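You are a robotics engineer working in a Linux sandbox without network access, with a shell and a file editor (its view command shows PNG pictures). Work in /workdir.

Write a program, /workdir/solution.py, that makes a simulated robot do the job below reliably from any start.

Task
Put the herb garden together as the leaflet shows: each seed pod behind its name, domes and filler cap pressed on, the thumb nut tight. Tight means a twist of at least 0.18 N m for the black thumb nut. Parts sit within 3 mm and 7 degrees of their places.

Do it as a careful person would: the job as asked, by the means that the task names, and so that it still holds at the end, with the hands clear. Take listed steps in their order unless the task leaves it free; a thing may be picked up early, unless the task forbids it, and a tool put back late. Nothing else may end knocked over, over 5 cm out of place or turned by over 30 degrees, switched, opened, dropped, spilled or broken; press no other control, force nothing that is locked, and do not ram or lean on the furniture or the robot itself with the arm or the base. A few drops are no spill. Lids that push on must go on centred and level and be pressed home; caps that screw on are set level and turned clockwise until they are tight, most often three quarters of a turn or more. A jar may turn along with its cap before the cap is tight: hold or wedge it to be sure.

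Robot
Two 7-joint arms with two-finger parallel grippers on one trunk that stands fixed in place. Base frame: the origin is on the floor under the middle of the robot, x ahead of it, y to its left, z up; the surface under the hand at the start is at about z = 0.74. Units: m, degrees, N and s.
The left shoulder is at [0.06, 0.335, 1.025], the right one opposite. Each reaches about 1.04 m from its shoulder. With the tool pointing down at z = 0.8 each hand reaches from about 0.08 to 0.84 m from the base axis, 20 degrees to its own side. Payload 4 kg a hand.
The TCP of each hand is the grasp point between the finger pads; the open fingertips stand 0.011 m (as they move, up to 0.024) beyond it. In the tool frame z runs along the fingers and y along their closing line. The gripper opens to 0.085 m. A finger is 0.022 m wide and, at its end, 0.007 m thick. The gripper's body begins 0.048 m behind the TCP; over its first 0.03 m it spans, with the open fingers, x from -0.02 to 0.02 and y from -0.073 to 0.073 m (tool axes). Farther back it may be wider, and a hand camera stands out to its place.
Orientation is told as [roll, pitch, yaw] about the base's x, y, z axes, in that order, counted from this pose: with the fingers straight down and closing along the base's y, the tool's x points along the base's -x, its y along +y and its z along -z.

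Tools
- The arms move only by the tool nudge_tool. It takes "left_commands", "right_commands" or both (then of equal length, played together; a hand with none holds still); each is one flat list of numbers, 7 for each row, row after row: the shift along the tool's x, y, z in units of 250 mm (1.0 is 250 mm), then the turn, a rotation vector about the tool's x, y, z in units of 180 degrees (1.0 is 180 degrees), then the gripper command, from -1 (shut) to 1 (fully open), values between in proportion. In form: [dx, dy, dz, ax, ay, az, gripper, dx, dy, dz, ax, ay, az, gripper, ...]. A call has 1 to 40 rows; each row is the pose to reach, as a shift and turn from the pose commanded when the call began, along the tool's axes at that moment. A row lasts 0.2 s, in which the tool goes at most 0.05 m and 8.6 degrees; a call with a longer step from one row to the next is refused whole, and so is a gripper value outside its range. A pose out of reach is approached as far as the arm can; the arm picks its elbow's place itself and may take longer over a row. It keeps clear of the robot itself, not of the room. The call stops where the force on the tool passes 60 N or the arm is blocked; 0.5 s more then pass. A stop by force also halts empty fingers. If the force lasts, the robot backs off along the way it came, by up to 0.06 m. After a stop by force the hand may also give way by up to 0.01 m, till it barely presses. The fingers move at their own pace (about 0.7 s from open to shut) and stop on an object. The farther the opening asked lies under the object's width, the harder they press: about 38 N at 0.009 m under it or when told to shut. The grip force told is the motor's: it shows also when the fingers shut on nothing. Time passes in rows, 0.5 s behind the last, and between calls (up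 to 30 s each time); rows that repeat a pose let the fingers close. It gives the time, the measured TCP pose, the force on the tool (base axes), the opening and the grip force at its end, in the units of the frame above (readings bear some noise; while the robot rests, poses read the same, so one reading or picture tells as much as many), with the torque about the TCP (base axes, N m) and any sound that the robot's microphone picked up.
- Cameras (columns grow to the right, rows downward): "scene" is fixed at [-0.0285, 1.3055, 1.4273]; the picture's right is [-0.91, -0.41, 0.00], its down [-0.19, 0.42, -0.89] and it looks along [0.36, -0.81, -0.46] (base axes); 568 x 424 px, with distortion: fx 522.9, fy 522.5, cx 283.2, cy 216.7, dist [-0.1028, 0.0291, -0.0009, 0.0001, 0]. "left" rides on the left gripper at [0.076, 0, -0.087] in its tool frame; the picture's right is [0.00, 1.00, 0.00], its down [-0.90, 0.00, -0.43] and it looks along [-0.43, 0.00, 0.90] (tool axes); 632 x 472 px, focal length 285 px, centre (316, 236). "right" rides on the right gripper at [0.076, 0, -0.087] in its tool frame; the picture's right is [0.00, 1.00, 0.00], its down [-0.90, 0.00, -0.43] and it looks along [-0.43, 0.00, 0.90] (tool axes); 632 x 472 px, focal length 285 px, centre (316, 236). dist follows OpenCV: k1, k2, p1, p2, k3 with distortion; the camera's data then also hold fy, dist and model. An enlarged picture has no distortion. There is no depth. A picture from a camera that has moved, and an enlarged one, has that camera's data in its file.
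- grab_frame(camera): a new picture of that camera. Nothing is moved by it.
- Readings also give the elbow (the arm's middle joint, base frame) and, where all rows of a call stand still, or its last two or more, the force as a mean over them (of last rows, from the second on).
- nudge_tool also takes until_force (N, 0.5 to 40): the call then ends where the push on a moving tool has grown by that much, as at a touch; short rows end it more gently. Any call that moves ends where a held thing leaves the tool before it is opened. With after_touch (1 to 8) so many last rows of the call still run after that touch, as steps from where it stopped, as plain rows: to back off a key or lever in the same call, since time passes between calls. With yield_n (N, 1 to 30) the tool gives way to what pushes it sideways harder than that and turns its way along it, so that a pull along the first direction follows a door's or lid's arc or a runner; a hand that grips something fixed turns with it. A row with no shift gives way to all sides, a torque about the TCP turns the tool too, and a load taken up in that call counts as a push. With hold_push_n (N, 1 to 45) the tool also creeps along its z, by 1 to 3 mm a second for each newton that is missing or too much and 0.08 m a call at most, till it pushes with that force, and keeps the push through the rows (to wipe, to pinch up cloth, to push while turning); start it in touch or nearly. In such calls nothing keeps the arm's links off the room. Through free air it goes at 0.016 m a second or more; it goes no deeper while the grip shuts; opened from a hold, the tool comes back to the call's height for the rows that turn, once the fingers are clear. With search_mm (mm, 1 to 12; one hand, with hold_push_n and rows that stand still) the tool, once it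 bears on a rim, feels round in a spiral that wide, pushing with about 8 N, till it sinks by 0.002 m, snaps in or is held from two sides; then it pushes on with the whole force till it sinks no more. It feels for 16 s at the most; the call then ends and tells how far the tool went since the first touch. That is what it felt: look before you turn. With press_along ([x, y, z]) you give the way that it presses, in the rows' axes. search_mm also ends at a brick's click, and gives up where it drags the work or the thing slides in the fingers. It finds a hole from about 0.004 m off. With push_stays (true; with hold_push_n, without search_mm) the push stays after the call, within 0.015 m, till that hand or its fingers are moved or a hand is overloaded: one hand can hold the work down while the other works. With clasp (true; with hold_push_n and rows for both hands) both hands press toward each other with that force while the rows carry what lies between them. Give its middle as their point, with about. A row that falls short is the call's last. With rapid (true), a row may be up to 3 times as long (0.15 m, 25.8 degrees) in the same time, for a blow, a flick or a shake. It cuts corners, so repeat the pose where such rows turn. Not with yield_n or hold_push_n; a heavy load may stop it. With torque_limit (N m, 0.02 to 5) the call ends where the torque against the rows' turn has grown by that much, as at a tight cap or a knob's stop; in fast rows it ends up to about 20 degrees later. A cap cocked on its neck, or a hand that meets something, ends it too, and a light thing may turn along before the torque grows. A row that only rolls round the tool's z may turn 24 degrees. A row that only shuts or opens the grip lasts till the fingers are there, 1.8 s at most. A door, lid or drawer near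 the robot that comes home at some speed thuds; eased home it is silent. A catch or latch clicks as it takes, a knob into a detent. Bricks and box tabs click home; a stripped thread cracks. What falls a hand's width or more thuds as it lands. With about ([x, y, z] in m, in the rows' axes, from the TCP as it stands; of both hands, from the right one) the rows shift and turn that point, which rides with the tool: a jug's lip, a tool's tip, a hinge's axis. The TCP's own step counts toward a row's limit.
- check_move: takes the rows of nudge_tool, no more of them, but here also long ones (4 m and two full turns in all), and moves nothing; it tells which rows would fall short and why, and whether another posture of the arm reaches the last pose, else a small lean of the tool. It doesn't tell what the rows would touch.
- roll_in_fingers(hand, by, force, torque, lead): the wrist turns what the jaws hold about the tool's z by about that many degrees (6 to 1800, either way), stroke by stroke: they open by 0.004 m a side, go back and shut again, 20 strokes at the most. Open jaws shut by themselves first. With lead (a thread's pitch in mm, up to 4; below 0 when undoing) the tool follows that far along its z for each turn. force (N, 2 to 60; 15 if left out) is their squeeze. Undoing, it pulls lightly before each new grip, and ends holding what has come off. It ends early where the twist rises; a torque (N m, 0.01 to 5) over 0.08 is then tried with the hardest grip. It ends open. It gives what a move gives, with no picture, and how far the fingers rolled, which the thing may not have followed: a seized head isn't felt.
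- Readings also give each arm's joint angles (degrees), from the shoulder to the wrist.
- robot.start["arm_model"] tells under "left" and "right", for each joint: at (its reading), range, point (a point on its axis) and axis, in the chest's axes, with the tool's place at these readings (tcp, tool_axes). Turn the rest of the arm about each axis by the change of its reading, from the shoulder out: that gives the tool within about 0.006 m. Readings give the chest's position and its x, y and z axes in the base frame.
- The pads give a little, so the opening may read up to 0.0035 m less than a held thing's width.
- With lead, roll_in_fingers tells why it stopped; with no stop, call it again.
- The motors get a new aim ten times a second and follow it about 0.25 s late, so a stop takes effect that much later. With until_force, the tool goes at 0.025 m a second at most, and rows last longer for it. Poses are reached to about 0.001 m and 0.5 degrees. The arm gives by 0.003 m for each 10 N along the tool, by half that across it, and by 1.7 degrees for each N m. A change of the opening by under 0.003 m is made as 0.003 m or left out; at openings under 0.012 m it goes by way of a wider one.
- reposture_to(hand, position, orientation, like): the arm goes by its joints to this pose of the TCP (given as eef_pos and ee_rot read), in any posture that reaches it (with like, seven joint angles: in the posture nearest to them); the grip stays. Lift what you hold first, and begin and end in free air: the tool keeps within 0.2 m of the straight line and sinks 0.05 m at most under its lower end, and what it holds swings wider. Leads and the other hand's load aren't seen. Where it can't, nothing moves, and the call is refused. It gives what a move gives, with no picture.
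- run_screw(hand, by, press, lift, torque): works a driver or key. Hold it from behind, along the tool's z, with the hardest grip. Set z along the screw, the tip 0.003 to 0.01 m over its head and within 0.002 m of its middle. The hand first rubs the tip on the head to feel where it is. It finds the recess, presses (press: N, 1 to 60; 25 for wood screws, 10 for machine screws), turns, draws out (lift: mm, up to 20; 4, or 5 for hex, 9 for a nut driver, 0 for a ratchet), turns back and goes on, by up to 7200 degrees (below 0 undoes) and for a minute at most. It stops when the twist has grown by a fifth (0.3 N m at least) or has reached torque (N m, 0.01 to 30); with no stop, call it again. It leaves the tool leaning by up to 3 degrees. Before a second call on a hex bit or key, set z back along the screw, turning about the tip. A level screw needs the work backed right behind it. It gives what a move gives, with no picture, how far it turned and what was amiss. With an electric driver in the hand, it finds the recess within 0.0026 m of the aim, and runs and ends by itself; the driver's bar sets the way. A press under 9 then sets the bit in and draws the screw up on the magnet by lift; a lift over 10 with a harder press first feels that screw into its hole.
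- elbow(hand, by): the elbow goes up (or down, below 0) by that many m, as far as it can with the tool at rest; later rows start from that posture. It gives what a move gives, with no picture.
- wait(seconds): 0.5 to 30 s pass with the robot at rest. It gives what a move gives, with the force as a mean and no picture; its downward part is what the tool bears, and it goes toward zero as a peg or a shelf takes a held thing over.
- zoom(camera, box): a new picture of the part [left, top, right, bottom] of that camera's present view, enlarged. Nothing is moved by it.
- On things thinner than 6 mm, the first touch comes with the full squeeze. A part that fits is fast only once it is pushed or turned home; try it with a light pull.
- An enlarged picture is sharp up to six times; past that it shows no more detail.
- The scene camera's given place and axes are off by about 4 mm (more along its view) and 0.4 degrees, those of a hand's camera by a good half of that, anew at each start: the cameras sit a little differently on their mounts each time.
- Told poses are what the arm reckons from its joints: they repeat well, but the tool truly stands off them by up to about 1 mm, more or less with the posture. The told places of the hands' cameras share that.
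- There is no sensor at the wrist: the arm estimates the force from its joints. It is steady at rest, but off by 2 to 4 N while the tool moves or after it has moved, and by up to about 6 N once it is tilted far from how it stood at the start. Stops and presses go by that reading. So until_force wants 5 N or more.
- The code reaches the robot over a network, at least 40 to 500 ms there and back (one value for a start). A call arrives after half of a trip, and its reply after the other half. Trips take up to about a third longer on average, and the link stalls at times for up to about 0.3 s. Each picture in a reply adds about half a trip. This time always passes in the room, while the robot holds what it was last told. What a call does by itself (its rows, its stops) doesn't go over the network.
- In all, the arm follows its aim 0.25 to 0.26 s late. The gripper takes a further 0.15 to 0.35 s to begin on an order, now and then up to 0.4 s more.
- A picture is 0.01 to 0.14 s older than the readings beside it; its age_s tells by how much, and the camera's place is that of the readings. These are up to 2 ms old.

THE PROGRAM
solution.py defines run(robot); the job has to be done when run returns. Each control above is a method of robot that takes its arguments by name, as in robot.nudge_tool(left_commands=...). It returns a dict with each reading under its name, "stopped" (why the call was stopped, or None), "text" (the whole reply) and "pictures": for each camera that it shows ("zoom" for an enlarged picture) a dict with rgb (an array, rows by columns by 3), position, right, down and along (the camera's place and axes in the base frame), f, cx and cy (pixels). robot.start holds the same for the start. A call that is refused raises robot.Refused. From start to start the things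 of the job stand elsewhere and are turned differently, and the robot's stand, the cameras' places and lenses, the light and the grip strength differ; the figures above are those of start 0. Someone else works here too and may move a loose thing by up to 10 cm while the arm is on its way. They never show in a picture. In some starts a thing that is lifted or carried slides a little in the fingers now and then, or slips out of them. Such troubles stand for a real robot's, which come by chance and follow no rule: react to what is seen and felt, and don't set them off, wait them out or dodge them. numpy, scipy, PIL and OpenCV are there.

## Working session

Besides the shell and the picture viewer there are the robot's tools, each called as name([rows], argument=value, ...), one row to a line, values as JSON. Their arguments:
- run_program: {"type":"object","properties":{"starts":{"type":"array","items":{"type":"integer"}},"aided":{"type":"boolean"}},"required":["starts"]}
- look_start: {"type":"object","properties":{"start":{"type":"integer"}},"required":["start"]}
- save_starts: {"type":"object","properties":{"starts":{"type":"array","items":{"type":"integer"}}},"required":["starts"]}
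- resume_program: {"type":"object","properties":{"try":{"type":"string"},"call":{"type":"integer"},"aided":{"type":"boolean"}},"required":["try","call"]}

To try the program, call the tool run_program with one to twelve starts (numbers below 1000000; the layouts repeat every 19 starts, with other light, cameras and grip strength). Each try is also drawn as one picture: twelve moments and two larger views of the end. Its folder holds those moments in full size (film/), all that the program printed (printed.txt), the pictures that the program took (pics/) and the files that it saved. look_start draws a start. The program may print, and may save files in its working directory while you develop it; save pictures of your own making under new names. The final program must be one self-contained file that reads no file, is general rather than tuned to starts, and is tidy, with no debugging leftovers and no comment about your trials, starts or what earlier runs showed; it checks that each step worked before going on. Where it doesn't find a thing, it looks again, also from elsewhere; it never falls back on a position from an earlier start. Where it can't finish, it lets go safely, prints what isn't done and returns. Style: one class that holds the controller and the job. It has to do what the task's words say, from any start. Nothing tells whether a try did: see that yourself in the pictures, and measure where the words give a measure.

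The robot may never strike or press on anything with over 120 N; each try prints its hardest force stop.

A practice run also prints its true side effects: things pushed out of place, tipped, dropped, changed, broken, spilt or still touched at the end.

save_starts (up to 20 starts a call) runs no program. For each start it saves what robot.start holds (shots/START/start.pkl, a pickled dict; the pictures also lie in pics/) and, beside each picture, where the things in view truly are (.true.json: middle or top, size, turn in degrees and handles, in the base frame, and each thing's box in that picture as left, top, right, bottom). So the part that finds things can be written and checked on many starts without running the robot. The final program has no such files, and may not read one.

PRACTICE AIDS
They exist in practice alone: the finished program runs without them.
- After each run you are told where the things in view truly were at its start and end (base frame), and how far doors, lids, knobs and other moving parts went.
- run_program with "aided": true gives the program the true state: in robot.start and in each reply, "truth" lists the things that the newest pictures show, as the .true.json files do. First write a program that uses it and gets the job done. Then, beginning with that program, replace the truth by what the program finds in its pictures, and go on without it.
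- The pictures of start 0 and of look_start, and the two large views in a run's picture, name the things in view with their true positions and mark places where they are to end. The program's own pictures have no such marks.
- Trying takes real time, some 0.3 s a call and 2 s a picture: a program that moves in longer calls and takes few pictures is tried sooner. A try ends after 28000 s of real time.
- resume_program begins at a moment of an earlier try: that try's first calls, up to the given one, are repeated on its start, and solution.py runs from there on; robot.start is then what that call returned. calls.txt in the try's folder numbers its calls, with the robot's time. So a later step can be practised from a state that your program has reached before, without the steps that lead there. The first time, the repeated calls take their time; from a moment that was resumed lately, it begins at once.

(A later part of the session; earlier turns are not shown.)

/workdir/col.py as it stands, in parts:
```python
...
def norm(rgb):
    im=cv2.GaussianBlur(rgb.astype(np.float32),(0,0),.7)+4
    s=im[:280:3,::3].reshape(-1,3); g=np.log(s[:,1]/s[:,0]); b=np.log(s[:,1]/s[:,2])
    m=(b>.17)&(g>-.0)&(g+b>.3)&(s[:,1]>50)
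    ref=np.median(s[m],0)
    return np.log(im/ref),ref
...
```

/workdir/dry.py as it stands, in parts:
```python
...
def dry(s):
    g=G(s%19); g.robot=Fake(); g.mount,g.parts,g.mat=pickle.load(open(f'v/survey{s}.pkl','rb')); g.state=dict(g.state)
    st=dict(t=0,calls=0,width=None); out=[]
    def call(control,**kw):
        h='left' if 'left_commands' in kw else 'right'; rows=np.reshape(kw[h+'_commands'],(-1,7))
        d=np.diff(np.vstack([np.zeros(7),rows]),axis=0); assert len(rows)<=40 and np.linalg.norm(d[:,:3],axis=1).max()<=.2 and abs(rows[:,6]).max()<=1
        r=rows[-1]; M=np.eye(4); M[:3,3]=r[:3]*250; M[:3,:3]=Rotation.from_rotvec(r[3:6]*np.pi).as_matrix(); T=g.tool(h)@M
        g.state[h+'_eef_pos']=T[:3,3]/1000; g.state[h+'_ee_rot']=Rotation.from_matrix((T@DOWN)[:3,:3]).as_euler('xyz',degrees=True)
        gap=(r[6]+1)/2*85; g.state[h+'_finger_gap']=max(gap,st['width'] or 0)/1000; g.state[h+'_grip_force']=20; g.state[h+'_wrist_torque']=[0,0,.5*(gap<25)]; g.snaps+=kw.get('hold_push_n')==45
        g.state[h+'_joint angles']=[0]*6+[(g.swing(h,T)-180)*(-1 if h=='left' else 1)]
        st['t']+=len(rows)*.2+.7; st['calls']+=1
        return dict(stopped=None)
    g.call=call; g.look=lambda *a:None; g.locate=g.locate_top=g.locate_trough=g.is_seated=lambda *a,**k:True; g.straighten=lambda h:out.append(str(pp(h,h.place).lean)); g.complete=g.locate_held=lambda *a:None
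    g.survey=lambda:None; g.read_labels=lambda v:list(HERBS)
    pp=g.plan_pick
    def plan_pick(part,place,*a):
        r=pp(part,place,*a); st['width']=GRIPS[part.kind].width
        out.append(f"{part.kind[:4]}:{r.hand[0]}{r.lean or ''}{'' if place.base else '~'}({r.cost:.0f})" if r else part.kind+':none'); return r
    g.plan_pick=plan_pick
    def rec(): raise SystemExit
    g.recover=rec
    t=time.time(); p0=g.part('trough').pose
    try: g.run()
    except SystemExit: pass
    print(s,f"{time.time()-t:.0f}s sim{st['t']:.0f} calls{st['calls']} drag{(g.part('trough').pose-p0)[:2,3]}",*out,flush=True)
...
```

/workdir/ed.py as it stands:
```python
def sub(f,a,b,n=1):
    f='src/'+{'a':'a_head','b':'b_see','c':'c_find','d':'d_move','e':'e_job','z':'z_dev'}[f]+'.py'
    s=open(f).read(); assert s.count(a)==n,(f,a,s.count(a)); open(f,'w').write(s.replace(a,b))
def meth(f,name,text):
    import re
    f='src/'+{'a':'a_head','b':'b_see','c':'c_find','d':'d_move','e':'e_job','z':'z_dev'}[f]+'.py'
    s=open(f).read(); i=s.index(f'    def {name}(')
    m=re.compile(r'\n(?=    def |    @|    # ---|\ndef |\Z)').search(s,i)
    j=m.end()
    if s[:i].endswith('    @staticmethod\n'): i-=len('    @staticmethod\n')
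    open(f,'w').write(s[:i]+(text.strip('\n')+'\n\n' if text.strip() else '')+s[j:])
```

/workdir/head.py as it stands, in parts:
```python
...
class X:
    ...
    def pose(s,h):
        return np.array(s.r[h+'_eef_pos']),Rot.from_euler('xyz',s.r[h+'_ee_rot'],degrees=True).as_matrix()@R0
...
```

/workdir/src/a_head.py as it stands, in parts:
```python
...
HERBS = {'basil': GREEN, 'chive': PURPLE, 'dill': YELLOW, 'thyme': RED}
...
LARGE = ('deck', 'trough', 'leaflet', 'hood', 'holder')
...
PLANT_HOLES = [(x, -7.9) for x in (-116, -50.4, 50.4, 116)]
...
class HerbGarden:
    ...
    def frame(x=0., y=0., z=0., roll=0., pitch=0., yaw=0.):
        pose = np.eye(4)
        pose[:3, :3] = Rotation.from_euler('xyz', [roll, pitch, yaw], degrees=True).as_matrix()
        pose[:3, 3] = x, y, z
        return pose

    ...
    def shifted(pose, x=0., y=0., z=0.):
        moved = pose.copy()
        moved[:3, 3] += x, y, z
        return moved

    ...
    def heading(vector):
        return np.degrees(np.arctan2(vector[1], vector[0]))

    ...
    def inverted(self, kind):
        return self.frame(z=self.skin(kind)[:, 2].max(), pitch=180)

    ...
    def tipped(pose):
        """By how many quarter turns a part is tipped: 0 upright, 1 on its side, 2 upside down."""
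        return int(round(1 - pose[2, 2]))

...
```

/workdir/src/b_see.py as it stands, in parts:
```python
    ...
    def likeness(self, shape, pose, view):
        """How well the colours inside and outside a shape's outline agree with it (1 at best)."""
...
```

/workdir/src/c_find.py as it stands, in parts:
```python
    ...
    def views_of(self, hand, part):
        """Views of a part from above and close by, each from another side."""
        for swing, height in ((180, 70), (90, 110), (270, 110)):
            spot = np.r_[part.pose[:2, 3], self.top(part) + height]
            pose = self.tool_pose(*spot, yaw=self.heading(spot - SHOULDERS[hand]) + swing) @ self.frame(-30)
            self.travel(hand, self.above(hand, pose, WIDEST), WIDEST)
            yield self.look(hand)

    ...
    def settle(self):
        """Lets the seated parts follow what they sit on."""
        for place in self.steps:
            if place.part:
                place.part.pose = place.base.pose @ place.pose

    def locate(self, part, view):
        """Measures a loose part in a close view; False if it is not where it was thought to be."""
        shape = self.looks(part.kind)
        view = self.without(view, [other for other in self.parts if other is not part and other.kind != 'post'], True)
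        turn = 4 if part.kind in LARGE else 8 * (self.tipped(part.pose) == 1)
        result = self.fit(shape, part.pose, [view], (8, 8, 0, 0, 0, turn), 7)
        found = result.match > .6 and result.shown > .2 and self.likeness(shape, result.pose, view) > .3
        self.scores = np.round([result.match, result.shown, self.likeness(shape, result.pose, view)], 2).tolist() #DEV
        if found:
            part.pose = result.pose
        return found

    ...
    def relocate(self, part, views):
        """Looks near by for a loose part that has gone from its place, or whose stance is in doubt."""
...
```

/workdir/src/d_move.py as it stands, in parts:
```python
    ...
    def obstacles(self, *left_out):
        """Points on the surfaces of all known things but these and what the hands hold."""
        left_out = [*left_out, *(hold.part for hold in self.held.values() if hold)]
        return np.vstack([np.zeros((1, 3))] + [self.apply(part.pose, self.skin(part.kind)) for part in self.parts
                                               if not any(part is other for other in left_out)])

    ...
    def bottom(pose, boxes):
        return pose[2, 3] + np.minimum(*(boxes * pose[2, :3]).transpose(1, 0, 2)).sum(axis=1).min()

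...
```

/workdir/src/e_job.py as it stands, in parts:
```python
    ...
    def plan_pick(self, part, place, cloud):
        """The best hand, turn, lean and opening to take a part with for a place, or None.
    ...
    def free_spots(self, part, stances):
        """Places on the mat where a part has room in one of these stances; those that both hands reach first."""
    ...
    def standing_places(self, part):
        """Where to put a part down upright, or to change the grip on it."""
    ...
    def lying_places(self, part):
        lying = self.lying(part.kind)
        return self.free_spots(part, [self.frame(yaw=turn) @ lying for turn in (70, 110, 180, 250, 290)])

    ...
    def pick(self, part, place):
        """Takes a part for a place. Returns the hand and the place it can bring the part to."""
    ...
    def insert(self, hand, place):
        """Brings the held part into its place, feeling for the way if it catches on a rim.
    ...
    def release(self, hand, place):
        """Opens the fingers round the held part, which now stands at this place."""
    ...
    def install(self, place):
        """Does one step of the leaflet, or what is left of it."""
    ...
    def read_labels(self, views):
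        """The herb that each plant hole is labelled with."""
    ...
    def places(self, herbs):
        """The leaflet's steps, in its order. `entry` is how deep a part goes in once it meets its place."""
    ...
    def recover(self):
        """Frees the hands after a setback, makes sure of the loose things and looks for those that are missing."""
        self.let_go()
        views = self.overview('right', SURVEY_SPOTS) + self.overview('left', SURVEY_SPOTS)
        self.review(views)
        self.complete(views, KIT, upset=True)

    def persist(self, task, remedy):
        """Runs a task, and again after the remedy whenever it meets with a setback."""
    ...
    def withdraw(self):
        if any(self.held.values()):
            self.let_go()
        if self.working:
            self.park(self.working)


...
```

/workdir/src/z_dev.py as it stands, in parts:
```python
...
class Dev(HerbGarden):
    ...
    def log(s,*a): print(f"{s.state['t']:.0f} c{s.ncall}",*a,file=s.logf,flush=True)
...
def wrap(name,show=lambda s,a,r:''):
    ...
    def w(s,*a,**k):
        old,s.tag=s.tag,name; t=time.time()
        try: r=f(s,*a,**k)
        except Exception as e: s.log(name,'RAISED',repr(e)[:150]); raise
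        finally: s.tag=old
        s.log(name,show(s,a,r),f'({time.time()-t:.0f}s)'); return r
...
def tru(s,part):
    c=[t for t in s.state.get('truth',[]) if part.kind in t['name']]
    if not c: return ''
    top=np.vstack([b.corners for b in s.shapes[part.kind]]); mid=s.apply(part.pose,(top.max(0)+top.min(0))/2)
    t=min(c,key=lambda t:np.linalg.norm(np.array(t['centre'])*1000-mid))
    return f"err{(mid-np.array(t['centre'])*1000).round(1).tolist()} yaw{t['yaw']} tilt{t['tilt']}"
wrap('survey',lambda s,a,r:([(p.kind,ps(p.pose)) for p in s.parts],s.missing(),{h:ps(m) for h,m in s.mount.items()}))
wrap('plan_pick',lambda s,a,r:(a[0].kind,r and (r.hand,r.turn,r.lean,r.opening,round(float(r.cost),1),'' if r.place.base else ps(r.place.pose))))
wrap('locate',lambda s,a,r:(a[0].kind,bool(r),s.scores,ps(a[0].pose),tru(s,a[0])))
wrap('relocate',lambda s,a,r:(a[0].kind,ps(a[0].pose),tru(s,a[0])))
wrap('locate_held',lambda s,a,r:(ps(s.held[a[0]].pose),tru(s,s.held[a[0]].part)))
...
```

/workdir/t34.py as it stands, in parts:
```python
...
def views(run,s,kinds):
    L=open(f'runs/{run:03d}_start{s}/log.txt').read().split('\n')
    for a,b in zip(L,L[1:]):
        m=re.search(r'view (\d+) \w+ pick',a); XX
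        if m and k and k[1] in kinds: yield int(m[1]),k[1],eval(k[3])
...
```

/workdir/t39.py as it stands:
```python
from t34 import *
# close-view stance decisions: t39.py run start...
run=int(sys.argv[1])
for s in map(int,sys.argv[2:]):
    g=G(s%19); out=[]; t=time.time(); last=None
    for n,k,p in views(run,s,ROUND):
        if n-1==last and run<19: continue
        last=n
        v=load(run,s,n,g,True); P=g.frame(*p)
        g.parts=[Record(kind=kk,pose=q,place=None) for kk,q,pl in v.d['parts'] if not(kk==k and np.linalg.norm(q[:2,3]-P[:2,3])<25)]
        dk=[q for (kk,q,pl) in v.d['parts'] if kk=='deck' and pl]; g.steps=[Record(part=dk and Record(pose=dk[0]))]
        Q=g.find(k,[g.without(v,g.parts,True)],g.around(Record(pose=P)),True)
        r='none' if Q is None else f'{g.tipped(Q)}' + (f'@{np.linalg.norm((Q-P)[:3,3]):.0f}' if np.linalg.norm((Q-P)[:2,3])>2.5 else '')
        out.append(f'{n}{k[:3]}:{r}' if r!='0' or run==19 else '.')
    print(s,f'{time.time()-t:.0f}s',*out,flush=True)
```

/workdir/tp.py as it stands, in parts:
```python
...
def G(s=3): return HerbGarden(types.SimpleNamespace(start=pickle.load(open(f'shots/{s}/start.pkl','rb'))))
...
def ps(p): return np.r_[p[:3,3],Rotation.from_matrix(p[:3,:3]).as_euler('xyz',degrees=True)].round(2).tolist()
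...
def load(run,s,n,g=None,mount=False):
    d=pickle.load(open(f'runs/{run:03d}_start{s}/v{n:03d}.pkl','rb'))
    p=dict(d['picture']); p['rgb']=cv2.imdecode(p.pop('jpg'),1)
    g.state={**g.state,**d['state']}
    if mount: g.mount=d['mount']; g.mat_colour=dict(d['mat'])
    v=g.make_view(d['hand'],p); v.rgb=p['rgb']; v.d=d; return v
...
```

```bash
cd /workdir; python - <<'E'
s=open('t34.py').read()
s=s.replace('XX','''k=re.search(r"locate \\('(\\w+)', ([\\w.]+), (?:\\[[^]]*\\], )??(\\[[^]]*\\]), ['\\"]",b)''')
open('t34.py','w').write(s)
E
(timeout 560 python t39.py 18 39 43 44 47 51 54 56 > v/o20.txt 2>&1; timeout 300 python t39.py 17 38 41 48 50 53 >> v/o20.txt ) &
cat > t40.py <<'E'
from tp import *
import sys,cProfile,pstats
s=0
g=G(s%19); g.mount,g.parts,g.mat=pickle.load(open(f'v/survey{s}.pkl','rb')); g.state=dict(g.state); g.steps=g.places(HERBS)
deck=g.part('deck'); pl=g.steps[0]; pl.base=g.part('trough'); pl.part=deck; deck.place=pl; g.settle()
print([(p.kind,ps(p.pose)[:2]) for p in g.parts if p.kind in LARGE])
part=g.part('post'); cloud=g.obstacles(part); st=g.standing_places(part); print([ps(s.pose)[:3] for s in st])
def f():
  for spot in g.lying_places(part):
    r=[g.plan_pick(spot,s,cloud) for s in st]
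    print(ps(g.shifted(spot.pose))[:2],round(g.heading(spot.pose[:3,2])),[p and (p.hand[0],p.turn,p.lean,round(p.cost)) for p in r])
cProfile.run('f()','v/prof'); pstats.Stats('v/prof').sort_stats('cumtime').print_stats(14)
E
python t40.py | cut -c1-160; wait; cat v/o20.txt
```

```text
[('deck', [490.09, 117.24]), ('trough', [490.09, 117.24]), ('leaflet', [746.98, 363.6]), ('hood', [517.23, 524.4]), ('holder', [570.56, 345.67])]
[[570.56, 345.67, 746.0], [340.0, 0.0, 740.0], [340.0, 100.0, 740.0], [340.0, 200.0, 740.0]]
[286.44, -12.13] 70 [('l', 180, 53, 6), None, ('l', 0, -61, 8), ('l', 0, -61, 8)]
[353.51, -12.15] 110 [('r', 180, 61, 8), None, None, None]
[286.49, 172.15] -70 [('l', 180, 53, 6), ('r', 0, -53, 8), ('r', 0, -45, 10), ('l', 180, 53, 10)]
[333.56, 132.13] -110 [('l', 180, 53, 8), ('l', 0, -53, 12), ('l', 180, 53, 12), ('l', 0, -80, 12)]
[333.56, 232.13] -110 [('l', 180, 53, 7), ('l', 0, -45, 10), ('l', 0, -45, 10), ('l', 0, -45, 10)]
[306.44, 87.87] 70 [('l', 0, -70, 12), None, None, ('l', 0, -80, 12)]
[333.51, 87.85] 110 [('r', 180, 80, 13), None, None, None]
[266.49, 272.15] -70 [('l', 180, 53, 5), ('r', 0, -45, 6), ('r', 0, -45, 7), ('r', 0, -45, 8)]
[366.49, 12.15] -70 [('r', 180, 61, 9), ('r', 0, -53, 13), None, ('l', 180, 70, 15)]
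[413.51, -132.15] 110 [('r', 180, 53, 8), ('r', 0, -45, 10), ('r', 0, -45, 10), ('r', 180, 45, 11)]
[653.56, 112.13] -110 [None, None, None, None]
[266.44, -112.13] 70 [('r', 180, 53, 5), ('l', 0, -53, 8), ('l', 0, -61, 7), ('l', 0, -61, 6)]
[558.05, -80.03] 180 [('l', 180, 61, 12), None, ('l', 0, -61, 13), ('l', 0, -61, 13)]
[778.05, 39.97] 180 [('l', 0, -70, 8), None, None, ('l', 0, -70, 8)]
[638.05, -220.03] 180 [('l', 0, -45, 14), ('l', 0, -45, 14), ('l', 0, -45, 14), ('l', 0, -45, 13)]
Mon Dec 28 20:09:05 2026    v/prof

         986419 function calls (983539 primitive calls) in 16.332 seconds

   Ordered by: cumulative time
   List reduced from 153 to 14 due to restriction <14>

   ncalls  tottime  percall  cumtime  percall filename:lineno(function)
        1    0.000    0.000   16.332   16.332 {built-in method builtins.exec}
        1    0.000    0.000   16.332   16.332 <string>:1(<module>)
        1    0.002    0.002   16.332   16.332 /workdir/t40.py:8(f)
       60    0.053    0.001   16.077    0.268 <string>:1038(plan_pick)
11959/9079    0.021    0.000   14.503    0.002 {built-in method builtins.min}
     1578    0.017    0.000   14.497    0.009 <string>:1015(crowding)
     4734    0.255    0.000   14.304    0.003 <string>:1016(<genexpr>)
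     2160    0.009    0.000   14.095    0.007 <string>:1061(<genexpr>)
     3156    8.339    0.003   13.858    0.004 <string>:934(room)
    25609    5.412    0.000    5.412    0.000 {method 'reduce' of 'numpy.ufunc' objects}
    10050    0.020    0.000    3.433    0.000 {method 'sum' of 'numpy.ndarray' objects}
     3156    0.006    0.000    1.937    0.001 {method 'max' of 'numpy.ndarray' objects}


39 8s . . . . . . . . . . . . . . .
43 8s . . . . . . . . . . . . . . .
44 8s . . . . . . . . . . . . . . .
47 7s . . . . . . . . . . . . . . .
51 4s . . . . . . 44dil:0@78 .
54 10s . . . . . . . . . . . . . . .
56 10s . . . . . . . 48thy:0@65 . . . . . . . .
38 8s . . . . . . . . . . . . . . .
41 8s . . . . . . . . . . . . . . .
48 8s . . . . . . . . . . . . . . .
50 9s . . . . . . . . . . . . . . .
53 9s . . . . . . . . . . . . . . .
```

```bash
cd /workdir; python - <<'E'
from ed import *
meth('d','room','''
    def room(self, cloud, pose, boxes, below=30.):
        """The least distance, up to 30, from boxes at a pose to the points, but for those well below them."""
        local = (cloud[cloud[:, 2] > self.bottom(pose, boxes) - below] - pose[:3, 3]) @ pose[:3, :3]
        near = ((local > boxes.min(axis=(0, 1)) - 30) & (local < boxes.max(axis=(0, 1)) + 30)).all(axis=1)
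        local, boxes = np.float32(local[near, None]), np.float32(boxes)
        outside = np.maximum(np.maximum(boxes[:, 0] - local, local - boxes[:, 1]), 0)
        return np.sqrt((outside ** 2).sum(axis=2).min(initial=900))
''')
E
(timeout 560 python dry2.py 2 4 6 7 > v/o20.txt 2>&1) & timeout 560 python dry2.py 9 10 13 14; wait; cat v/o20.txt
```

```text
9 105s bask:r-53^(11)0s baskv:r-127_(15)l45^(6)8s dill:l-45^(7)0s dillv:r-127_(11)l-45^(9)19s dome:r53^(15)1s domev:l-135_(6)l45^(10)12s cap:r90_(4)l53^(11)8s capv:r151_(29)l53^(12)35s dips:NONE[598.0, 192.0]d23s post:NONE[392.0, 135.0]d123s nut:l53^(11)0s nutv:r143_(11)l53^(11)16s
10 118s bask:r90_(2)r45^(3)3s baskv:r-127_(12)r45^(3)7s dill:r-106_(10)l-45^(5)4s dillv:r-135_(13)r-45^(8)11s dome:NONE[545.0, -357.0]d72s domev:r135_(15)r45^(6)21s cap:NONE[556.0, 322.0]d113s capv:r-127_(14)r53^(10)37s dips:r115_(12)r45^(7)4s post:NONE[717.0, 412.0]d21s nut:l-90_(4)l-37^(8)8s nutv:r-127_(6)r45^(13)17s
13 88s bask:r-45^(7)0s baskv:r-127_(8)l45^(2)6s dill:r90_(13)r-45^(5)3s dillv:r143_(10)r-45^(5)13s dome:r-90_(3)l45^(2)3s domev:r143_(8)l53^(5)16s cap:l90_(2)l53^(6)8s capv:r-127_(9)l53^(8)20s dips:NONE[739.0, -85.0]d241s post:NONE[784.0, 343.0]d102s nut:l53^(9)0s nutv:r-127_(7)l53^(6)15s
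14 108s bask:NONE[254.0, -302.0]d201s baskv:r-127_(13)r45^(5)10s dill:r61^(19)0s dillv:l-127_(11)l53^(3)13s dome:r-90_(6)l45^(6)10s domev:r135_(11)l53^(10)15s cap:l98_(7)l-37^(8)13s capv:l-127_(16)l53^(14)23s dips:l70^(13)0s post:NONE[534.0, 59.0]d123s nut:l53^(6)0s nutv:l-127_(13)l53^(5)18s
2 109s bask:NONE[748.0, -347.0]d21s baskv:l-127_(8)l45^(1)17s dill:NONE[813.0, -400.0]d351s dillv:r-127_(6)l-45^(5)8s dome:r90_(4)l45^(5)6s domev:r-135_(4)l45^(6)11s cap:r-125_(17)l-37^(7)6s capv:r-127_(10)l-37^(11)33s dips:l80^(15)0s post:NONE[735.0, 267.0]d172s nut:l-90_(2)l-37^(7)8s nutv:l143_(5)l-37^(8)16s
4 87s bask:NONE[831.0, 93.0]d271s baskv:r143_(13)r-45^(3)18s dill:r-90_(8)r-45^(2)2s dillv:r-127_(8)r-45^(2)16s dome:r53^(16)0s domev:l-135_(9)l45^(4)15s cap:l53^(6)0s capv:l143_(7)l53^(6)16s dips:NONE[837.0, 77.0]d161s post:l-98_(13)l-45^(5)3s nut:l53^(7)0s nutv:r-127_(4)r-37^(5)14s
6 91s bask:r70^(13)0s baskv:l143_(9)l45^(1)17s dill:r115_(15)r-45^(4)2s dillv:NONE[688.0, -430.0]d815s dome:r-90_(5)l45^(3)3s domev:r135_(7)l45^(3)14s cap:r-37^(9)0s capv:l143_(5)l53^(6)15s dips:l45^(5)0s post:NONE[782.0, 33.0]d221s nut:l-90_(2)l53^(6)6s nutv:l-127_(5)l-37^(6)17s
7 114s bask:r90_(7)l-45^(1)2s baskv:r143_(13)l-45^(3)23s dill:l-53^(11)0s dillv:r143_(7)l53^(6)25s dome:r90_(6)l-37^(5)5s domev:l-135_(5)l45^(4)13s cap:r-37^(12)0s capv:l-127_(6)l-37^(6)23s dips:NONE[589.0, 208.0]d51s post:l-115_(9)l-45^(3)2s nut:r-37^(5)0s nutv:l143_(5)l53^(6)19s
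```

```bash
cd /workdir; cat > t41.py <<'E'
from t34 import *
import collections
R=collections.defaultdict(list)
for f in sorted(glob.glob('runs/01[5-9]_start*')):
    run,s=int(f[5:8]),int(f.split('start')[1]); g=G(s%19)
    for n,k,p in views(run,s,sys.argv[1].split(',')):
        v=load(run,s,n,g,True); P=g.frame(*p)
        if g.tipped(P): continue
        g.parts=[Record(kind=kk,pose=q,place=None) for kk,q,pl in v.d['parts'] if not(kk==k and np.linalg.norm(q[:2,3]-P[:2,3])<25)]
        g.locate(Record(kind=k,pose=P),v); R[k].append((*g.scores,run,s,n))
for k,r in R.items():
    print(k,len(r),'match',[x for x in sorted(r)[:5]],'\n   like',sorted(r,key=lambda x:x[2])[:8], np.median([x[2] for x in r]))
E
(python t41.py dipstick,hood,deck > v/o20.txt) & python t41.py basil,chive,dill,thyme; wait; cat v/o20.txt
```

```text
basil 64 match [(0.93, 1.0, 0.75, 17, 50, 36), (0.93, 1.0, 0.79, 15, 20, 116), (0.94, 1.0, 0.72, 15, 21, 36), (0.96, 1.0, 0.71, 15, 23, 36), (0.96, 1.0, 0.74, 15, 32, 44)] 
   like [(0.96, 1.0, 0.71, 15, 23, 36), (0.94, 1.0, 0.72, 15, 21, 36), (1.0, 1.0, 0.73, 18, 56, 36), (0.96, 1.0, 0.74, 15, 32, 44), (0.99, 1.0, 0.74, 17, 50, 37), (0.99, 1.0, 0.75, 15, 23, 37), (0.96, 1.0, 0.75, 15, 35, 44), (1.0, 1.0, 0.75, 17, 47, 36)] 0.79
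chive 56 match [(0.92, 1.0, 0.74, 15, 21, 40), (0.94, 1.0, 0.76, 17, 50, 40), (0.96, 1.0, 0.77, 17, 38, 40), (0.96, 1.0, 0.78, 18, 54, 40), (0.96, 1.0, 0.81, 17, 38, 41)] 
   like [(0.92, 1.0, 0.74, 15, 21, 40), (0.97, 1.0, 0.76, 15, 35, 48), (0.94, 1.0, 0.76, 17, 50, 40), (0.96, 1.0, 0.77, 17, 38, 40), (0.97, 1.0, 0.78, 15, 26, 40), (1.0, 1.0, 0.78, 17, 41, 40), (0.99, 1.0, 0.78, 17, 48, 40), (1.0, 1.0, 0.78, 18, 43, 40)] 0.81
dill 57 match [(0.0, 1.0, -0.93, 18, 51, 44), (0.91, 1.0, 0.76, 18, 51, 45), (0.92, 1.0, 0.81, 18, 54, 44), (0.93, 1.0, 0.77, 17, 48, 44), (0.93, 1.0, 0.78, 15, 21, 44)] 
   like [(0.0, 1.0, -0.93, 18, 51, 44), (0.97, 1.0, 0.52, 15, 32, 53), (0.96, 1.0, 0.63, 15, 32, 52), (0.94, 1.0, 0.69, 18, 56, 44), (0.96, 1.0, 0.72, 18, 56, 45), (0.97, 1.0, 0.75, 17, 48, 45), (0.99, 1.0, 0.76, 15, 37, 45), (0.91, 1.0, 0.76, 18, 51, 45)] 0.8
thyme 56 match [(0.0, 1.0, -0.93, 18, 56, 48), (0.13, 1.0, -0.42, 18, 56, 49), (0.86, 1.0, 0.89, 18, 47, 48), (0.89, 1.0, 0.87, 17, 47, 48), (0.93, 1.0, 0.89, 17, 47, 49)] 
   like [(0.0, 1.0, -0.93, 18, 56, 48), (0.13, 1.0, -0.42, 18, 56, 49), (0.97, 1.0, 0.87, 15, 35, 56), (0.89, 1.0, 0.87, 17, 47, 48), (0.96, 1.0, 0.87, 18, 54, 48), (0.99, 1.0, 0.89, 15, 35, 57), (0.93, 1.0, 0.89, 17, 47, 49), (0.86, 1.0, 0.89, 18, 47, 48)] 0.93
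deck 82 match [(0.91, 0.77, 0.55, 15, 21, 17), (0.94, 0.93, 0.74, 15, 37, 17), (0.96, 0.74, 0.62, 17, 51, 17), (0.96, 0.77, 0.68, 17, 56, 17), (0.96, 0.89, 0.63, 15, 27, 16)] 
   like [(0.91, 0.77, 0.55, 15, 21, 17), (0.98, 0.75, 0.56, 15, 35, 25), (0.98, 0.72, 0.58, 15, 26, 17), (0.99, 0.73, 0.58, 17, 41, 17), (0.97, 0.75, 0.59, 15, 27, 17), (0.97, 0.74, 0.59, 16, 34, 29), (0.98, 0.75, 0.59, 17, 43, 17), (0.98, 0.75, 0.59, 18, 47, 17)] 0.65
dipstick 60 match [(0.84, 1.0, 0.5, 19, 20, 159), (0.86, 1.0, 0.63, 15, 20, 333), (0.92, 1.0, 0.47, 15, 23, 72), (0.93, 0.84, 0.86, 17, 41, 72), (0.93, 1.0, 0.88, 17, 48, 72)] 
   like [(0.96, 1.0, 0.26, 19, 37, 136), (0.92, 1.0, 0.47, 15, 23, 72), (1.0, 0.73, 0.49, 15, 26, 72), (0.84, 1.0, 0.5, 19, 20, 159), (1.0, 1.0, 0.55, 15, 20, 345), (0.97, 1.0, 0.61, 15, 20, 344), (0.98, 0.78, 0.61, 15, 26, 73), (0.86, 1.0, 0.63, 15, 20, 333)] 0.83
hood 94 match [(0.67, 0.78, 0.82, 18, 56, 83), (0.67, 0.87, 0.69, 17, 38, 80), (0.67, 0.91, 0.85, 18, 47, 80), (0.68, 0.75, 0.72, 19, 37, 217), (0.68, 0.77, 0.73, 15, 37, 123)] 
   like [(0.72, 0.92, 0.59, 15, 26, 80), (0.75, 0.75, 0.59, 15, 26, 81), (0.72, 0.87, 0.59, 19, 23, 367), (0.78, 0.74, 0.59, 19, 23, 427), (0.8, 0.74, 0.59, 19, 23, 430), (0.72, 0.93, 0.6, 15, 37, 122), (0.74, 0.74, 0.6, 19, 23, 365), (0.71, 0.87, 0.62, 19, 23, 395)] 0.79
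```

```bash
cd /workdir; cat > t42.py <<'E'
from t34 import *
for run,s in((18,56),(17,38),(18,47),(18,39),(18,44)):
    g=G(s%19)
    for n,k,p in views(run,s,('hood','deck')):
        v=load(run,s,n,g,True); P=g.frame(*p); o=[]
        g.parts=[Record(kind=kk,pose=q,place=None) for kk,q,pl in v.d['parts'] if not(kk==k)]
        for dx,dy in((0,0),(12,0),(-20,0),(30,0),(-50,0),(0,12),(0,-25)):
            r=Record(kind=k,pose=P@g.frame(dx,dy)); ok=g.locate(r,v); o.append(f"{g.scores[0]:.2f}/{g.scores[2]:.2f}"+(f"!{np.linalg.norm((r.pose-P)[:3,3]):.0f}" if ok else ''))
        print(s,n,k,*o)
E
python t42.py
```

```text
56 16 deck 0.98/0.69!0 0.56/0.25 0.48/0.15 0.46/0.13 0.42/-0.03 0.39/-0.08 0.29/-0.51
56 17 deck 0.97/0.69!0 0.53/0.20 0.46/0.19 0.48/0.16 0.44/0.01 0.44/-0.22 0.32/-0.32
56 82 hood 0.77/0.94!0 0.50/0.33 0.35/-0.00 0.33/-0.18 0.17/-0.40 0.75/0.94!0 0.25/0.07
56 83 hood 0.67/0.82!0 0.30/-0.12 0.35/-0.12 0.31/-0.35 0.15/-0.46 0.66/0.82!0 0.22/0.17
38 16 deck 1.00/0.62!0 0.51/0.25 0.42/0.16 0.40/0.12 0.35/-0.11 0.26/-0.23 0.19/-0.60
38 17 deck 0.99/0.65!0 0.54/0.23 0.45/0.19 0.41/0.17 0.41/0.05 0.26/0.04 0.19/-0.60
38 80 hood 0.67/0.69!0 0.24/0.02 0.25/-0.45 0.22/-0.44 0.12/-0.58 0.67/0.68!0 0.24/0.06
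38 81 hood 0.76/0.67!0 0.30/-0.11 0.33/-0.15 0.33/-0.19 0.16/-0.56 0.76/0.67!0 0.44/0.31
47 16 deck 0.98/0.65!0 0.98/0.63!0 0.37/0.12 0.37/0.14 0.28/-0.12 0.30/-0.11 0.21/-0.44
47 17 deck 0.98/0.59!0 0.98/0.57!0 0.35/0.17 0.36/0.12 0.29/0.01 0.28/-0.16 0.21/-0.29
47 80 hood 0.67/0.85!0 0.33/0.01 0.31/-0.10 0.24/-0.25 0.20/-0.41 0.67/0.85!0 0.21/0.16
47 81 hood 0.70/0.66!0 0.30/-0.21 0.28/-0.16 0.31/-0.38 0.09/-0.54 0.73/0.65!0 0.35/0.33
39 16 deck 1.00/0.62!0 0.51/0.20 0.41/0.11 0.45/0.02 0.37/-0.18 0.27/-0.08 0.19/-0.60
39 17 deck 1.00/0.65!0 0.57/0.25 0.47/0.19 0.48/0.18 0.43/0.03 0.28/0.05 0.23/-0.59
39 80 hood 0.69/0.75!0 0.33/-0.18 0.23/-0.25 0.21/-0.41 0.15/-0.63 0.39/0.17 0.20/0.07
39 81 hood 0.70/0.81!0 0.38/-0.13 0.34/-0.06 0.25/-0.45 0.20/-0.40 0.38/0.09 0.26/0.11
44 16 deck 1.00/0.67!0 1.00/0.67!0 0.41/0.17 0.41/0.07 0.34/-0.13 0.29/-0.09 0.20/-0.76
44 17 deck 0.99/0.73!0 0.99/0.74!0 0.41/0.29 0.43/0.21 0.40/0.07 0.28/0.04 0.23/-0.74
44 80 hood 0.79/0.96!0 0.42/0.05 0.34/0.01 0.33/0.00 0.18/-0.37 0.79/0.96!0 0.25/0.04
44 81 hood 0.83/0.96!0 0.45/-0.05 0.30/-0.22 0.34/-0.05 0.17/-0.39 0.83/0.96!0 0.26/0.10
```

```bash
cd /workdir; python - <<'E'
from ed import *
sub('c',"""        found = result.match > .6 and result.shown > .2 and self.likeness(shape, result.pose, view) > .3
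""","""        found = result.match > .5 and result.shown > .2 and result.match + self.likeness(shape, result.pose, view) > 1.05
""")
sub('z',"wrap('plan_pick',lambda s,a,r:(a[0].kind,r and (r.hand,r.turn,r.lean,r.opening,round(float(r.cost),1),'' if r.place.base else ps(r.place.pose))))",
"wrap('plan',lambda s,a,r:(a[0].kind,r and (r.hand,r.turn,r.lean,r.opening,round(float(r.cost),1),'' if r.place.base else (s.tipped(r.place.pose),ps(r.place.pose)[:3]))))")
sub('z',"wrap('relocate',lambda s,a,r:(a[0].kind,ps(a[0].pose),tru(s,a[0])))","wrap('relocate',lambda s,a,r:(a[0].kind,s.tipped(a[0].pose),ps(a[0].pose),tru(s,a[0])))")
E
cat > src/x_flip.py <<'E'
KINDS=('deck','basket','basil','dome','cap')
class Flip(Dev):
    mode=None
    def plan(s,part,place):
        if s.mode is None: return Dev.plan(s,part,place)
        cloud=s.obstacles(part); inv=s.free_spots(part,[s.inverted(part.kind)]); opts=[]
        if s.tipped(part.pose)==1:
            opts=[(p.cost,p) for p in (s.plan_pick(part,q,cloud) for q in inv) if p]
        else:
            for spot in s.lying_places(part):
                p=s.plan_pick(part,spot,cloud); q=p and next(filter(None,(s.plan_pick(spot,q,cloud) for q in inv)),None)
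                if q: opts.append((p.cost+q.cost,p))
        r=min(opts,key=lambda o:o[0],default=(0,None))[1]
        s.log('INVPLAN',r and (r.hand,r.turn,r.lean,round(r.cost),ps(r.place.pose)))
        return r
    def invert(s,kind):
        s.mode=1; part=min((p for p in s.parts if p.kind==kind and not p.place),key=lambda p:p.pose[0,3])
        try:
            for _ in range(3):
                hand,goal=s.pick(part,None); s.insert(hand,goal); s.release(hand,goal)
                if s.tipped(goal.pose)==2: break
        finally: s.mode=None
    def stand(s,kind):
        for _ in range(3):
            part=s.part(kind); hand,goal=s.pick(part,s.standing_places(part)[0]); s.insert(hand,goal); s.release(hand,goal)
            if not s.tipped(goal.pose): break
        s.relocate(part,list(islice(s.views_of(hand,part),2)))
    def run(s):
        s.steps=s.places(HERBS); h=s.read_labels(s.persist(s.survey,lambda:None)); col=list(h).index('basil')
        s.steps=[p for p in s.places(h) if p.kind in KINDS and (p.kind not in('basket','dome') or p.pose[0,3]==PLANT_HOLES[col][0])]
        for place in s.steps+[None]:
            kind=place.kind if place else 'nut'
            try:
                if kind!='deck':
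                    try: s.invert(kind)
                    except s.Setback as e: print('INVERT',kind,e); s.recover()
                s.log('NOW',kind)
                s.persist((lambda:s.install(place)) if place else lambda:s.stand('nut'),s.recover)
            except s.Setback as e: print('SKIP',e); s.log('SKIP',e)
        s.withdraw()
def run(robot):
    g=Flip(robot)
    try: g.run()
    except Exception:
        g.log(traceback.format_exc()); print(traceback.format_exc()[-150:])
E
sed -i 's/g.straighten=lambda h:out.append(str(pp(h,h.place).lean))/g.straighten=lambda h:out.append(str(pp(h,h.place,g.obstacles(h)).lean))/; s/g.state=dict(g.state)$/g.state=dict(g.state); [setattr(p,"upset",False) for p in g.parts]; g.relocate=lambda p,v:setattr(p,"upset",False)/' dry.py
(timeout 500 python dry.py 0 2 4 6 7 9 10 > v/o20.txt 2>&1) & timeout 500 python dry.py 13 14 16 20 21 23 25; wait; cat v/o20.txt; sh mk.sh z_dev.py x_flip.py
```

```text
The herb garden is put together.
13 29s sim468 calls251 drag[-80.  30.] deck:l(3) bask:r(1) bask:r(1) bask:r8(2) bask:r25(6) basi:r(1) chiv:r(1) dill:r(0) thym:r(0) dome:r(7) dome:r(6) dome:r(6) dome:r(6) cap:l-8(11) dips:l25(16) post:l(1) hood:l(2) nut:l(2) 0
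The herb garden is put together.
14 36s sim457 calls251 drag[-80.  60.] deck:r(4) bask:r(0) bask:r-8(2) bask:r(0) bask:r(0) basi:r(0) chiv:r-8(2) dill:r(0) thym:r-16(3) dome:r-16(9) dome:r-8(8) dome:r(6) dome:r(6) cap:r-8(9) dips:r-8(5) post:r(1) hood:l(3) nut:r(3) 0
The herb garden is put together.
16 40s sim467 calls253 drag[-180.  -50.] deck:l(4) bask:l(0) bask:l8(3) bask:l(1) bask:r-8(3) basi:r(1) chiv:r(1) dill:r(0) thym:r(0) dome:r(7) dome:r(6) dome:r(6) dome:r(6) cap:l-8(10) dips:l-8(5) post:l(1) hood:l(2) nut:l(2) 0
The herb garden is put together.
20 36s sim480 calls254 drag[-130.  -50.] deck:l(4) bask:l(0) bask:r(2) bask:r(1) bask:r8(3) basi:r(1) chiv:r(1) dill:r(0) thym:l(2) dome:l8(9) dome:r(7) dome:r(6) dome:r8(7) cap:l25(13) dips:l8(6) post:l(1) hood:l(3) nut:l(2) 0
The herb garden is put together.
21 37s sim470 calls252 drag[-180.   50.] deck:r-8(7) bask:r(0) bask:r(1) bask:r(0) bask:r8(4) basi:r(0) chiv:r(0) dill:r(1) thym:r(0) dome:r(7) dome:r(6) dome:r(6) dome:r(6) cap:r8(9) dips:r25(9) post:l(1) hood:l(0) nut:l(2) 0
The herb garden is put together.
23 34s sim468 calls252 drag[-150.  -50.] deck:l(2) bask:r(2) bask:r(1) bask:r25(6) bask:l35(9) basi:r(2) chiv:r(1) dill:r(0) thym:r(0) dome:r(7) dome:r(7) dome:r(6) dome:r(6) cap:l-8(10) dips:l-25(11) post:l(1) hood:l(2) nut:l(2) 0
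The herb garden is put together.
25 37s sim467 calls251 drag[-110.   30.] deck:l16(7) bask:r(2) bask:r(0) bask:r-8(3) bask:r25(7) basi:r(0) chiv:r(0) dill:r(0) thym:r(0) dome:r(6) dome:r(6) dome:r(6) dome:r8(7) cap:r8(9) dips:l8(6) post:l8(2) hood:l(2) nut:l(2) 0
The herb garden is put together.
0 38s sim459 calls252 drag[-20. -20.] deck:r(2) bask:l(1) bask:r(1) bask:r(0) bask:r(0) basi:r(1) chiv:r-8(2) dill:r(0) thym:r(1) dome:r(9) dome:r(7) dome:r(6) dome:r(6) cap:l-8(11) dips:l-8(5) post:l(0) hood:l(0) nut:r(8) 0
The herb garden is put together.
2 36s sim472 calls252 drag[-190.   50.] deck:r-8(7) bask:r(0) bask:r(1) bask:r(0) bask:r16(4) basi:r(0) chiv:r(0) dill:r(1) thym:r(0) dome:r(7) dome:r(6) dome:r(6) dome:r(6) cap:r8(9) dips:l-8(9) post:l(0) hood:l(0) nut:l(2) 0
The herb garden is put together.
4 32s sim468 calls252 drag[-150.  -50.] deck:l(2) bask:r(2) bask:r(1) bask:r25(6) bask:l35(9) basi:r(2) chiv:r(1) dill:r(0) thym:r(0) dome:r(7) dome:r(7) dome:r(6) dome:r(6) cap:l-8(10) dips:l-25(11) post:l(1) hood:l(2) nut:l(2) 0
The herb garden is put together.
6 38s sim468 calls251 drag[-110.   30.] deck:l16(7) bask:r(2) bask:r(0) bask:r-8(3) bask:r25(8) basi:r(0) chiv:r(0) dill:r(0) thym:r(0) dome:r(6) dome:r(6) dome:r(6) dome:r8(7) cap:r8(9) dips:l8(6) post:l8(2) hood:l(2) nut:l(2) 0
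The herb garden is put together.
7 31s sim455 calls252 drag[-160.   20.] deck:r(5) bask:r(0) bask:r(1) bask:r(0) bask:r8(2) basi:r(0) chiv:r(0) dill:r(0) thym:r(0) dome:r-8(7) dome:r(6) dome:r(6) dome:r(6) cap:l8(10) dips:l8(7) post:l(1) hood:l(2) nut:l(2) 0
The herb garden is put together.
9 37s sim473 calls252 drag[0. 0.] deck:l(2) bask:r(2) bask:r(0) bask:r(0) bask:r(0) basi:r(1) chiv:r-16(5) dill:r(0) thym:r-16(3) dome:r-8(9) dome:r-8(8) dome:r(7) dome:r(6) cap:r-8(10) dips:l-8(6) post:l(0) hood:l(3) nut:r(5) 0
The herb garden is put together.
10 33s sim465 calls250 drag[-130.  -30.] deck:l(2) bask:l(1) bask:r(2) bask:r(1) bask:r8(3) basi:r(0) chiv:r(0) dill:r8(3) thym:r(0) dome:r(7) dome:r(6) dome:r(6) dome:r(6) cap:l-8(12) dips:l-8(7) post:l(1) hood:l(1) nut:l(5) 0
```

```bash
cd /workdir; ls runs | tail -4; tail -48 solution.py | head -12; python -c "import ast;ast.parse(open('solution.py').read());print('ok')"; cat src/a_head.py src/b_see.py src/c_find.py src/d_move.py src/e_job.py src/z_dev.py src/x_flip.py | cmp - solution.py && echo 'flip build is current'
```

```text
018_start56
019_start20
019_start23
019_start37
wrap('recover',lambda s,a,r:(s.missing(),[(p.kind,ps(p.pose),tru(s,p)) for p in s.parts if not p.place and(s.tipped(p.pose) or p.upset or p.pose[2,3]>750)]))
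wrap('install',lambda s,a,r:a[0].kind+' ================')
for n in('make_room','let_go','inspect','pick','aim','insert','draw_near','tighten','press_home','straighten'): wrap(n)
KINDS=('deck','basket','basil','dome','cap')
class Flip(Dev):
    mode=None
    def plan(s,part,place):
        if s.mode is None: return Dev.plan(s,part,place)
        cloud=s.obstacles(part); inv=s.free_spots(part,[s.inverted(part.kind)]); opts=[]
        if s.tipped(part.pose)==1:
            opts=[(p.cost,p) for p in (s.plan_pick(part,q,cloud) for q in inv) if p]
        else:
ok
flip build is current
```

run_program(starts=[20,37], aided=true)

```text
start 20: the program ran to its end; ended at 2336 s after 877 calls; force stops 0; side effects: none; picture: runs/020_start20/film.png
truly, at the start (base frame, m): herb trough middle [0.679, 0.087, 0.776], turned 101.0 degrees; grey planter deck middle [0.443, 0.103, 0.755], turned -79.0 degrees; net basket middle [0.407, -0.395, 0.768], turned -133.0 degrees; green basil pod middle [0.501, -0.119, 0.767], turned -121.0 degrees; net basket middle [0.581, -0.168, 0.768], turned 86.0 degrees; purple chive pod middle [0.54, -0.233, 0.767], turned -106.0 degrees; net basket middle [0.387, -0.13, 0.768], turned -160.0 degrees; yellow dill pod middle [0.605, -0.244, 0.767], turned -117.0 degrees; net basket middle [0.769, -0.181, 0.768], turned 32.0 degrees; red thyme pod middle [0.455, -0.214, 0.767], turned 149.0 degrees; orange dipstick middle [0.38, 0.358, 0.775], turned 119.0 degrees; lamp post middle [0.67, 0.345, 0.836], turned -90.0 degrees; white lamp hood middle [0.623, 0.526, 0.75], turned -8.0 degrees; clear dome middle [0.41, -0.302, 0.758], turned -90.0 degrees; clear dome middle [0.497, -0.344, 0.758], turned -140.0 degrees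; clear dome middle [0.593, -0.317, 0.758], turned -103.0 degrees
truly, at the end (base frame, m): 
Trying again, as the basil is no longer where it was.
Trying again, as no basil was found.
Trying again, as no basil was found.
SKIP no basil was found
Trying again, as the dome could not be measured.
Trying again, as the dome could not be measured.
Trying again, as the dome could not be measured.
SKIP the dome could not be measured
INVERT nut the nut did not go into its place

start 37: the program ran to its end; ended at 1357 s after 598 calls; force stops 0; side effects: none; picture: runs/020_start37/film.png
truly, at the start (base frame, m): herb trough middle [0.678, -0.027, 0.776], turned 7.0 degrees; grey planter deck middle [0.422, -0.021, 0.755], turned 92.0 degrees; net basket middle [0.394, -0.507, 0.768], turned -56.0 degrees; green basil pod middle [0.665, -0.219, 0.767], turned -177.0 degrees; net basket middle [0.491, -0.251, 0.768], turned 74.0 degrees; purple chive pod middle [0.39, -0.264, 0.767], turned -74.0 degrees; net basket middle [0.593, -0.203, 0.768], turned 168.0 degrees; yellow dill pod middle [0.811, -0.188, 0.767], turned -66.0 degrees; net basket middle [0.72, -0.509, 0.768], turned 55.0 degrees; red thyme pod middle [0.569, -0.318, 0.767], turned -96.0 degrees; orange dipstick middle [0.583, 0.119, 0.775], turned 64.0 degrees; lamp post middle [0.67, 0.245, 0.836], turned -90.0 degrees; white lamp hood middle [0.625, 0.446, 0.75], turned 13.0 degrees; clear dome middle [0.4, -0.347, 0.758], turned -82.0 degrees; clear dome middle [0.473, -0.464, 0.758], turned -99.0 degrees; clear dome middle [0.592, -0.458, 0.758], turned -58.0 degrees
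truly, at the end (base frame, m): herb trough middle [0.553, -0.058, 0.776], turned 8.0 degrees; grey planter deck middle [0.556, -0.077, 0.819], turned 7.0 degrees; net basket middle [0.441, -0.099, 0.798], turned 67.0 degrees; green basil pod middle [0.438, 0.206, 0.755], turned 20.0 degrees; net basket middle [0.491, -0.251, 0.768], turned 74.0 degrees; purple chive pod middle [0.39, -0.264, 0.767], turned -74.0 degrees; net basket middle [0.593, -0.203, 0.768], turned 168.0 degrees; yellow dill pod middle [0.811, -0.188, 0.767], turned -66.0 degrees; net basket middle [0.72, -0.509, 0.768], turned 55.0 degrees; red thyme pod middle [0.569, -0.318, 0.767], turned -96.0 degrees; orange dipstick middle [0.583, 0.119, 0.775], turned 64.0 degrees; lamp post middle [0.67, 0.245, 0.836], turned -90.0 degrees; white lamp hood middle [0.625, 0.446, 0.75], turned 13.0 degrees; clear dome middle [0.441, -0.099, 0.837], turned -161.0 degrees; clear dome middle [0.473, -0.464, 0.758], turned -99.0 degrees; clear dome middle [0.592, -0.458, 0.758], turned -58.0 degrees
Trying again, as the deck cannot be brought to its place as it is held.
Trying again, as the basil is no longer where it was.
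Trying again, as no basil was found.
Trying again, as no basil was found.
SKIP no basil was found
INVERT nut the nut did not go into its place
```

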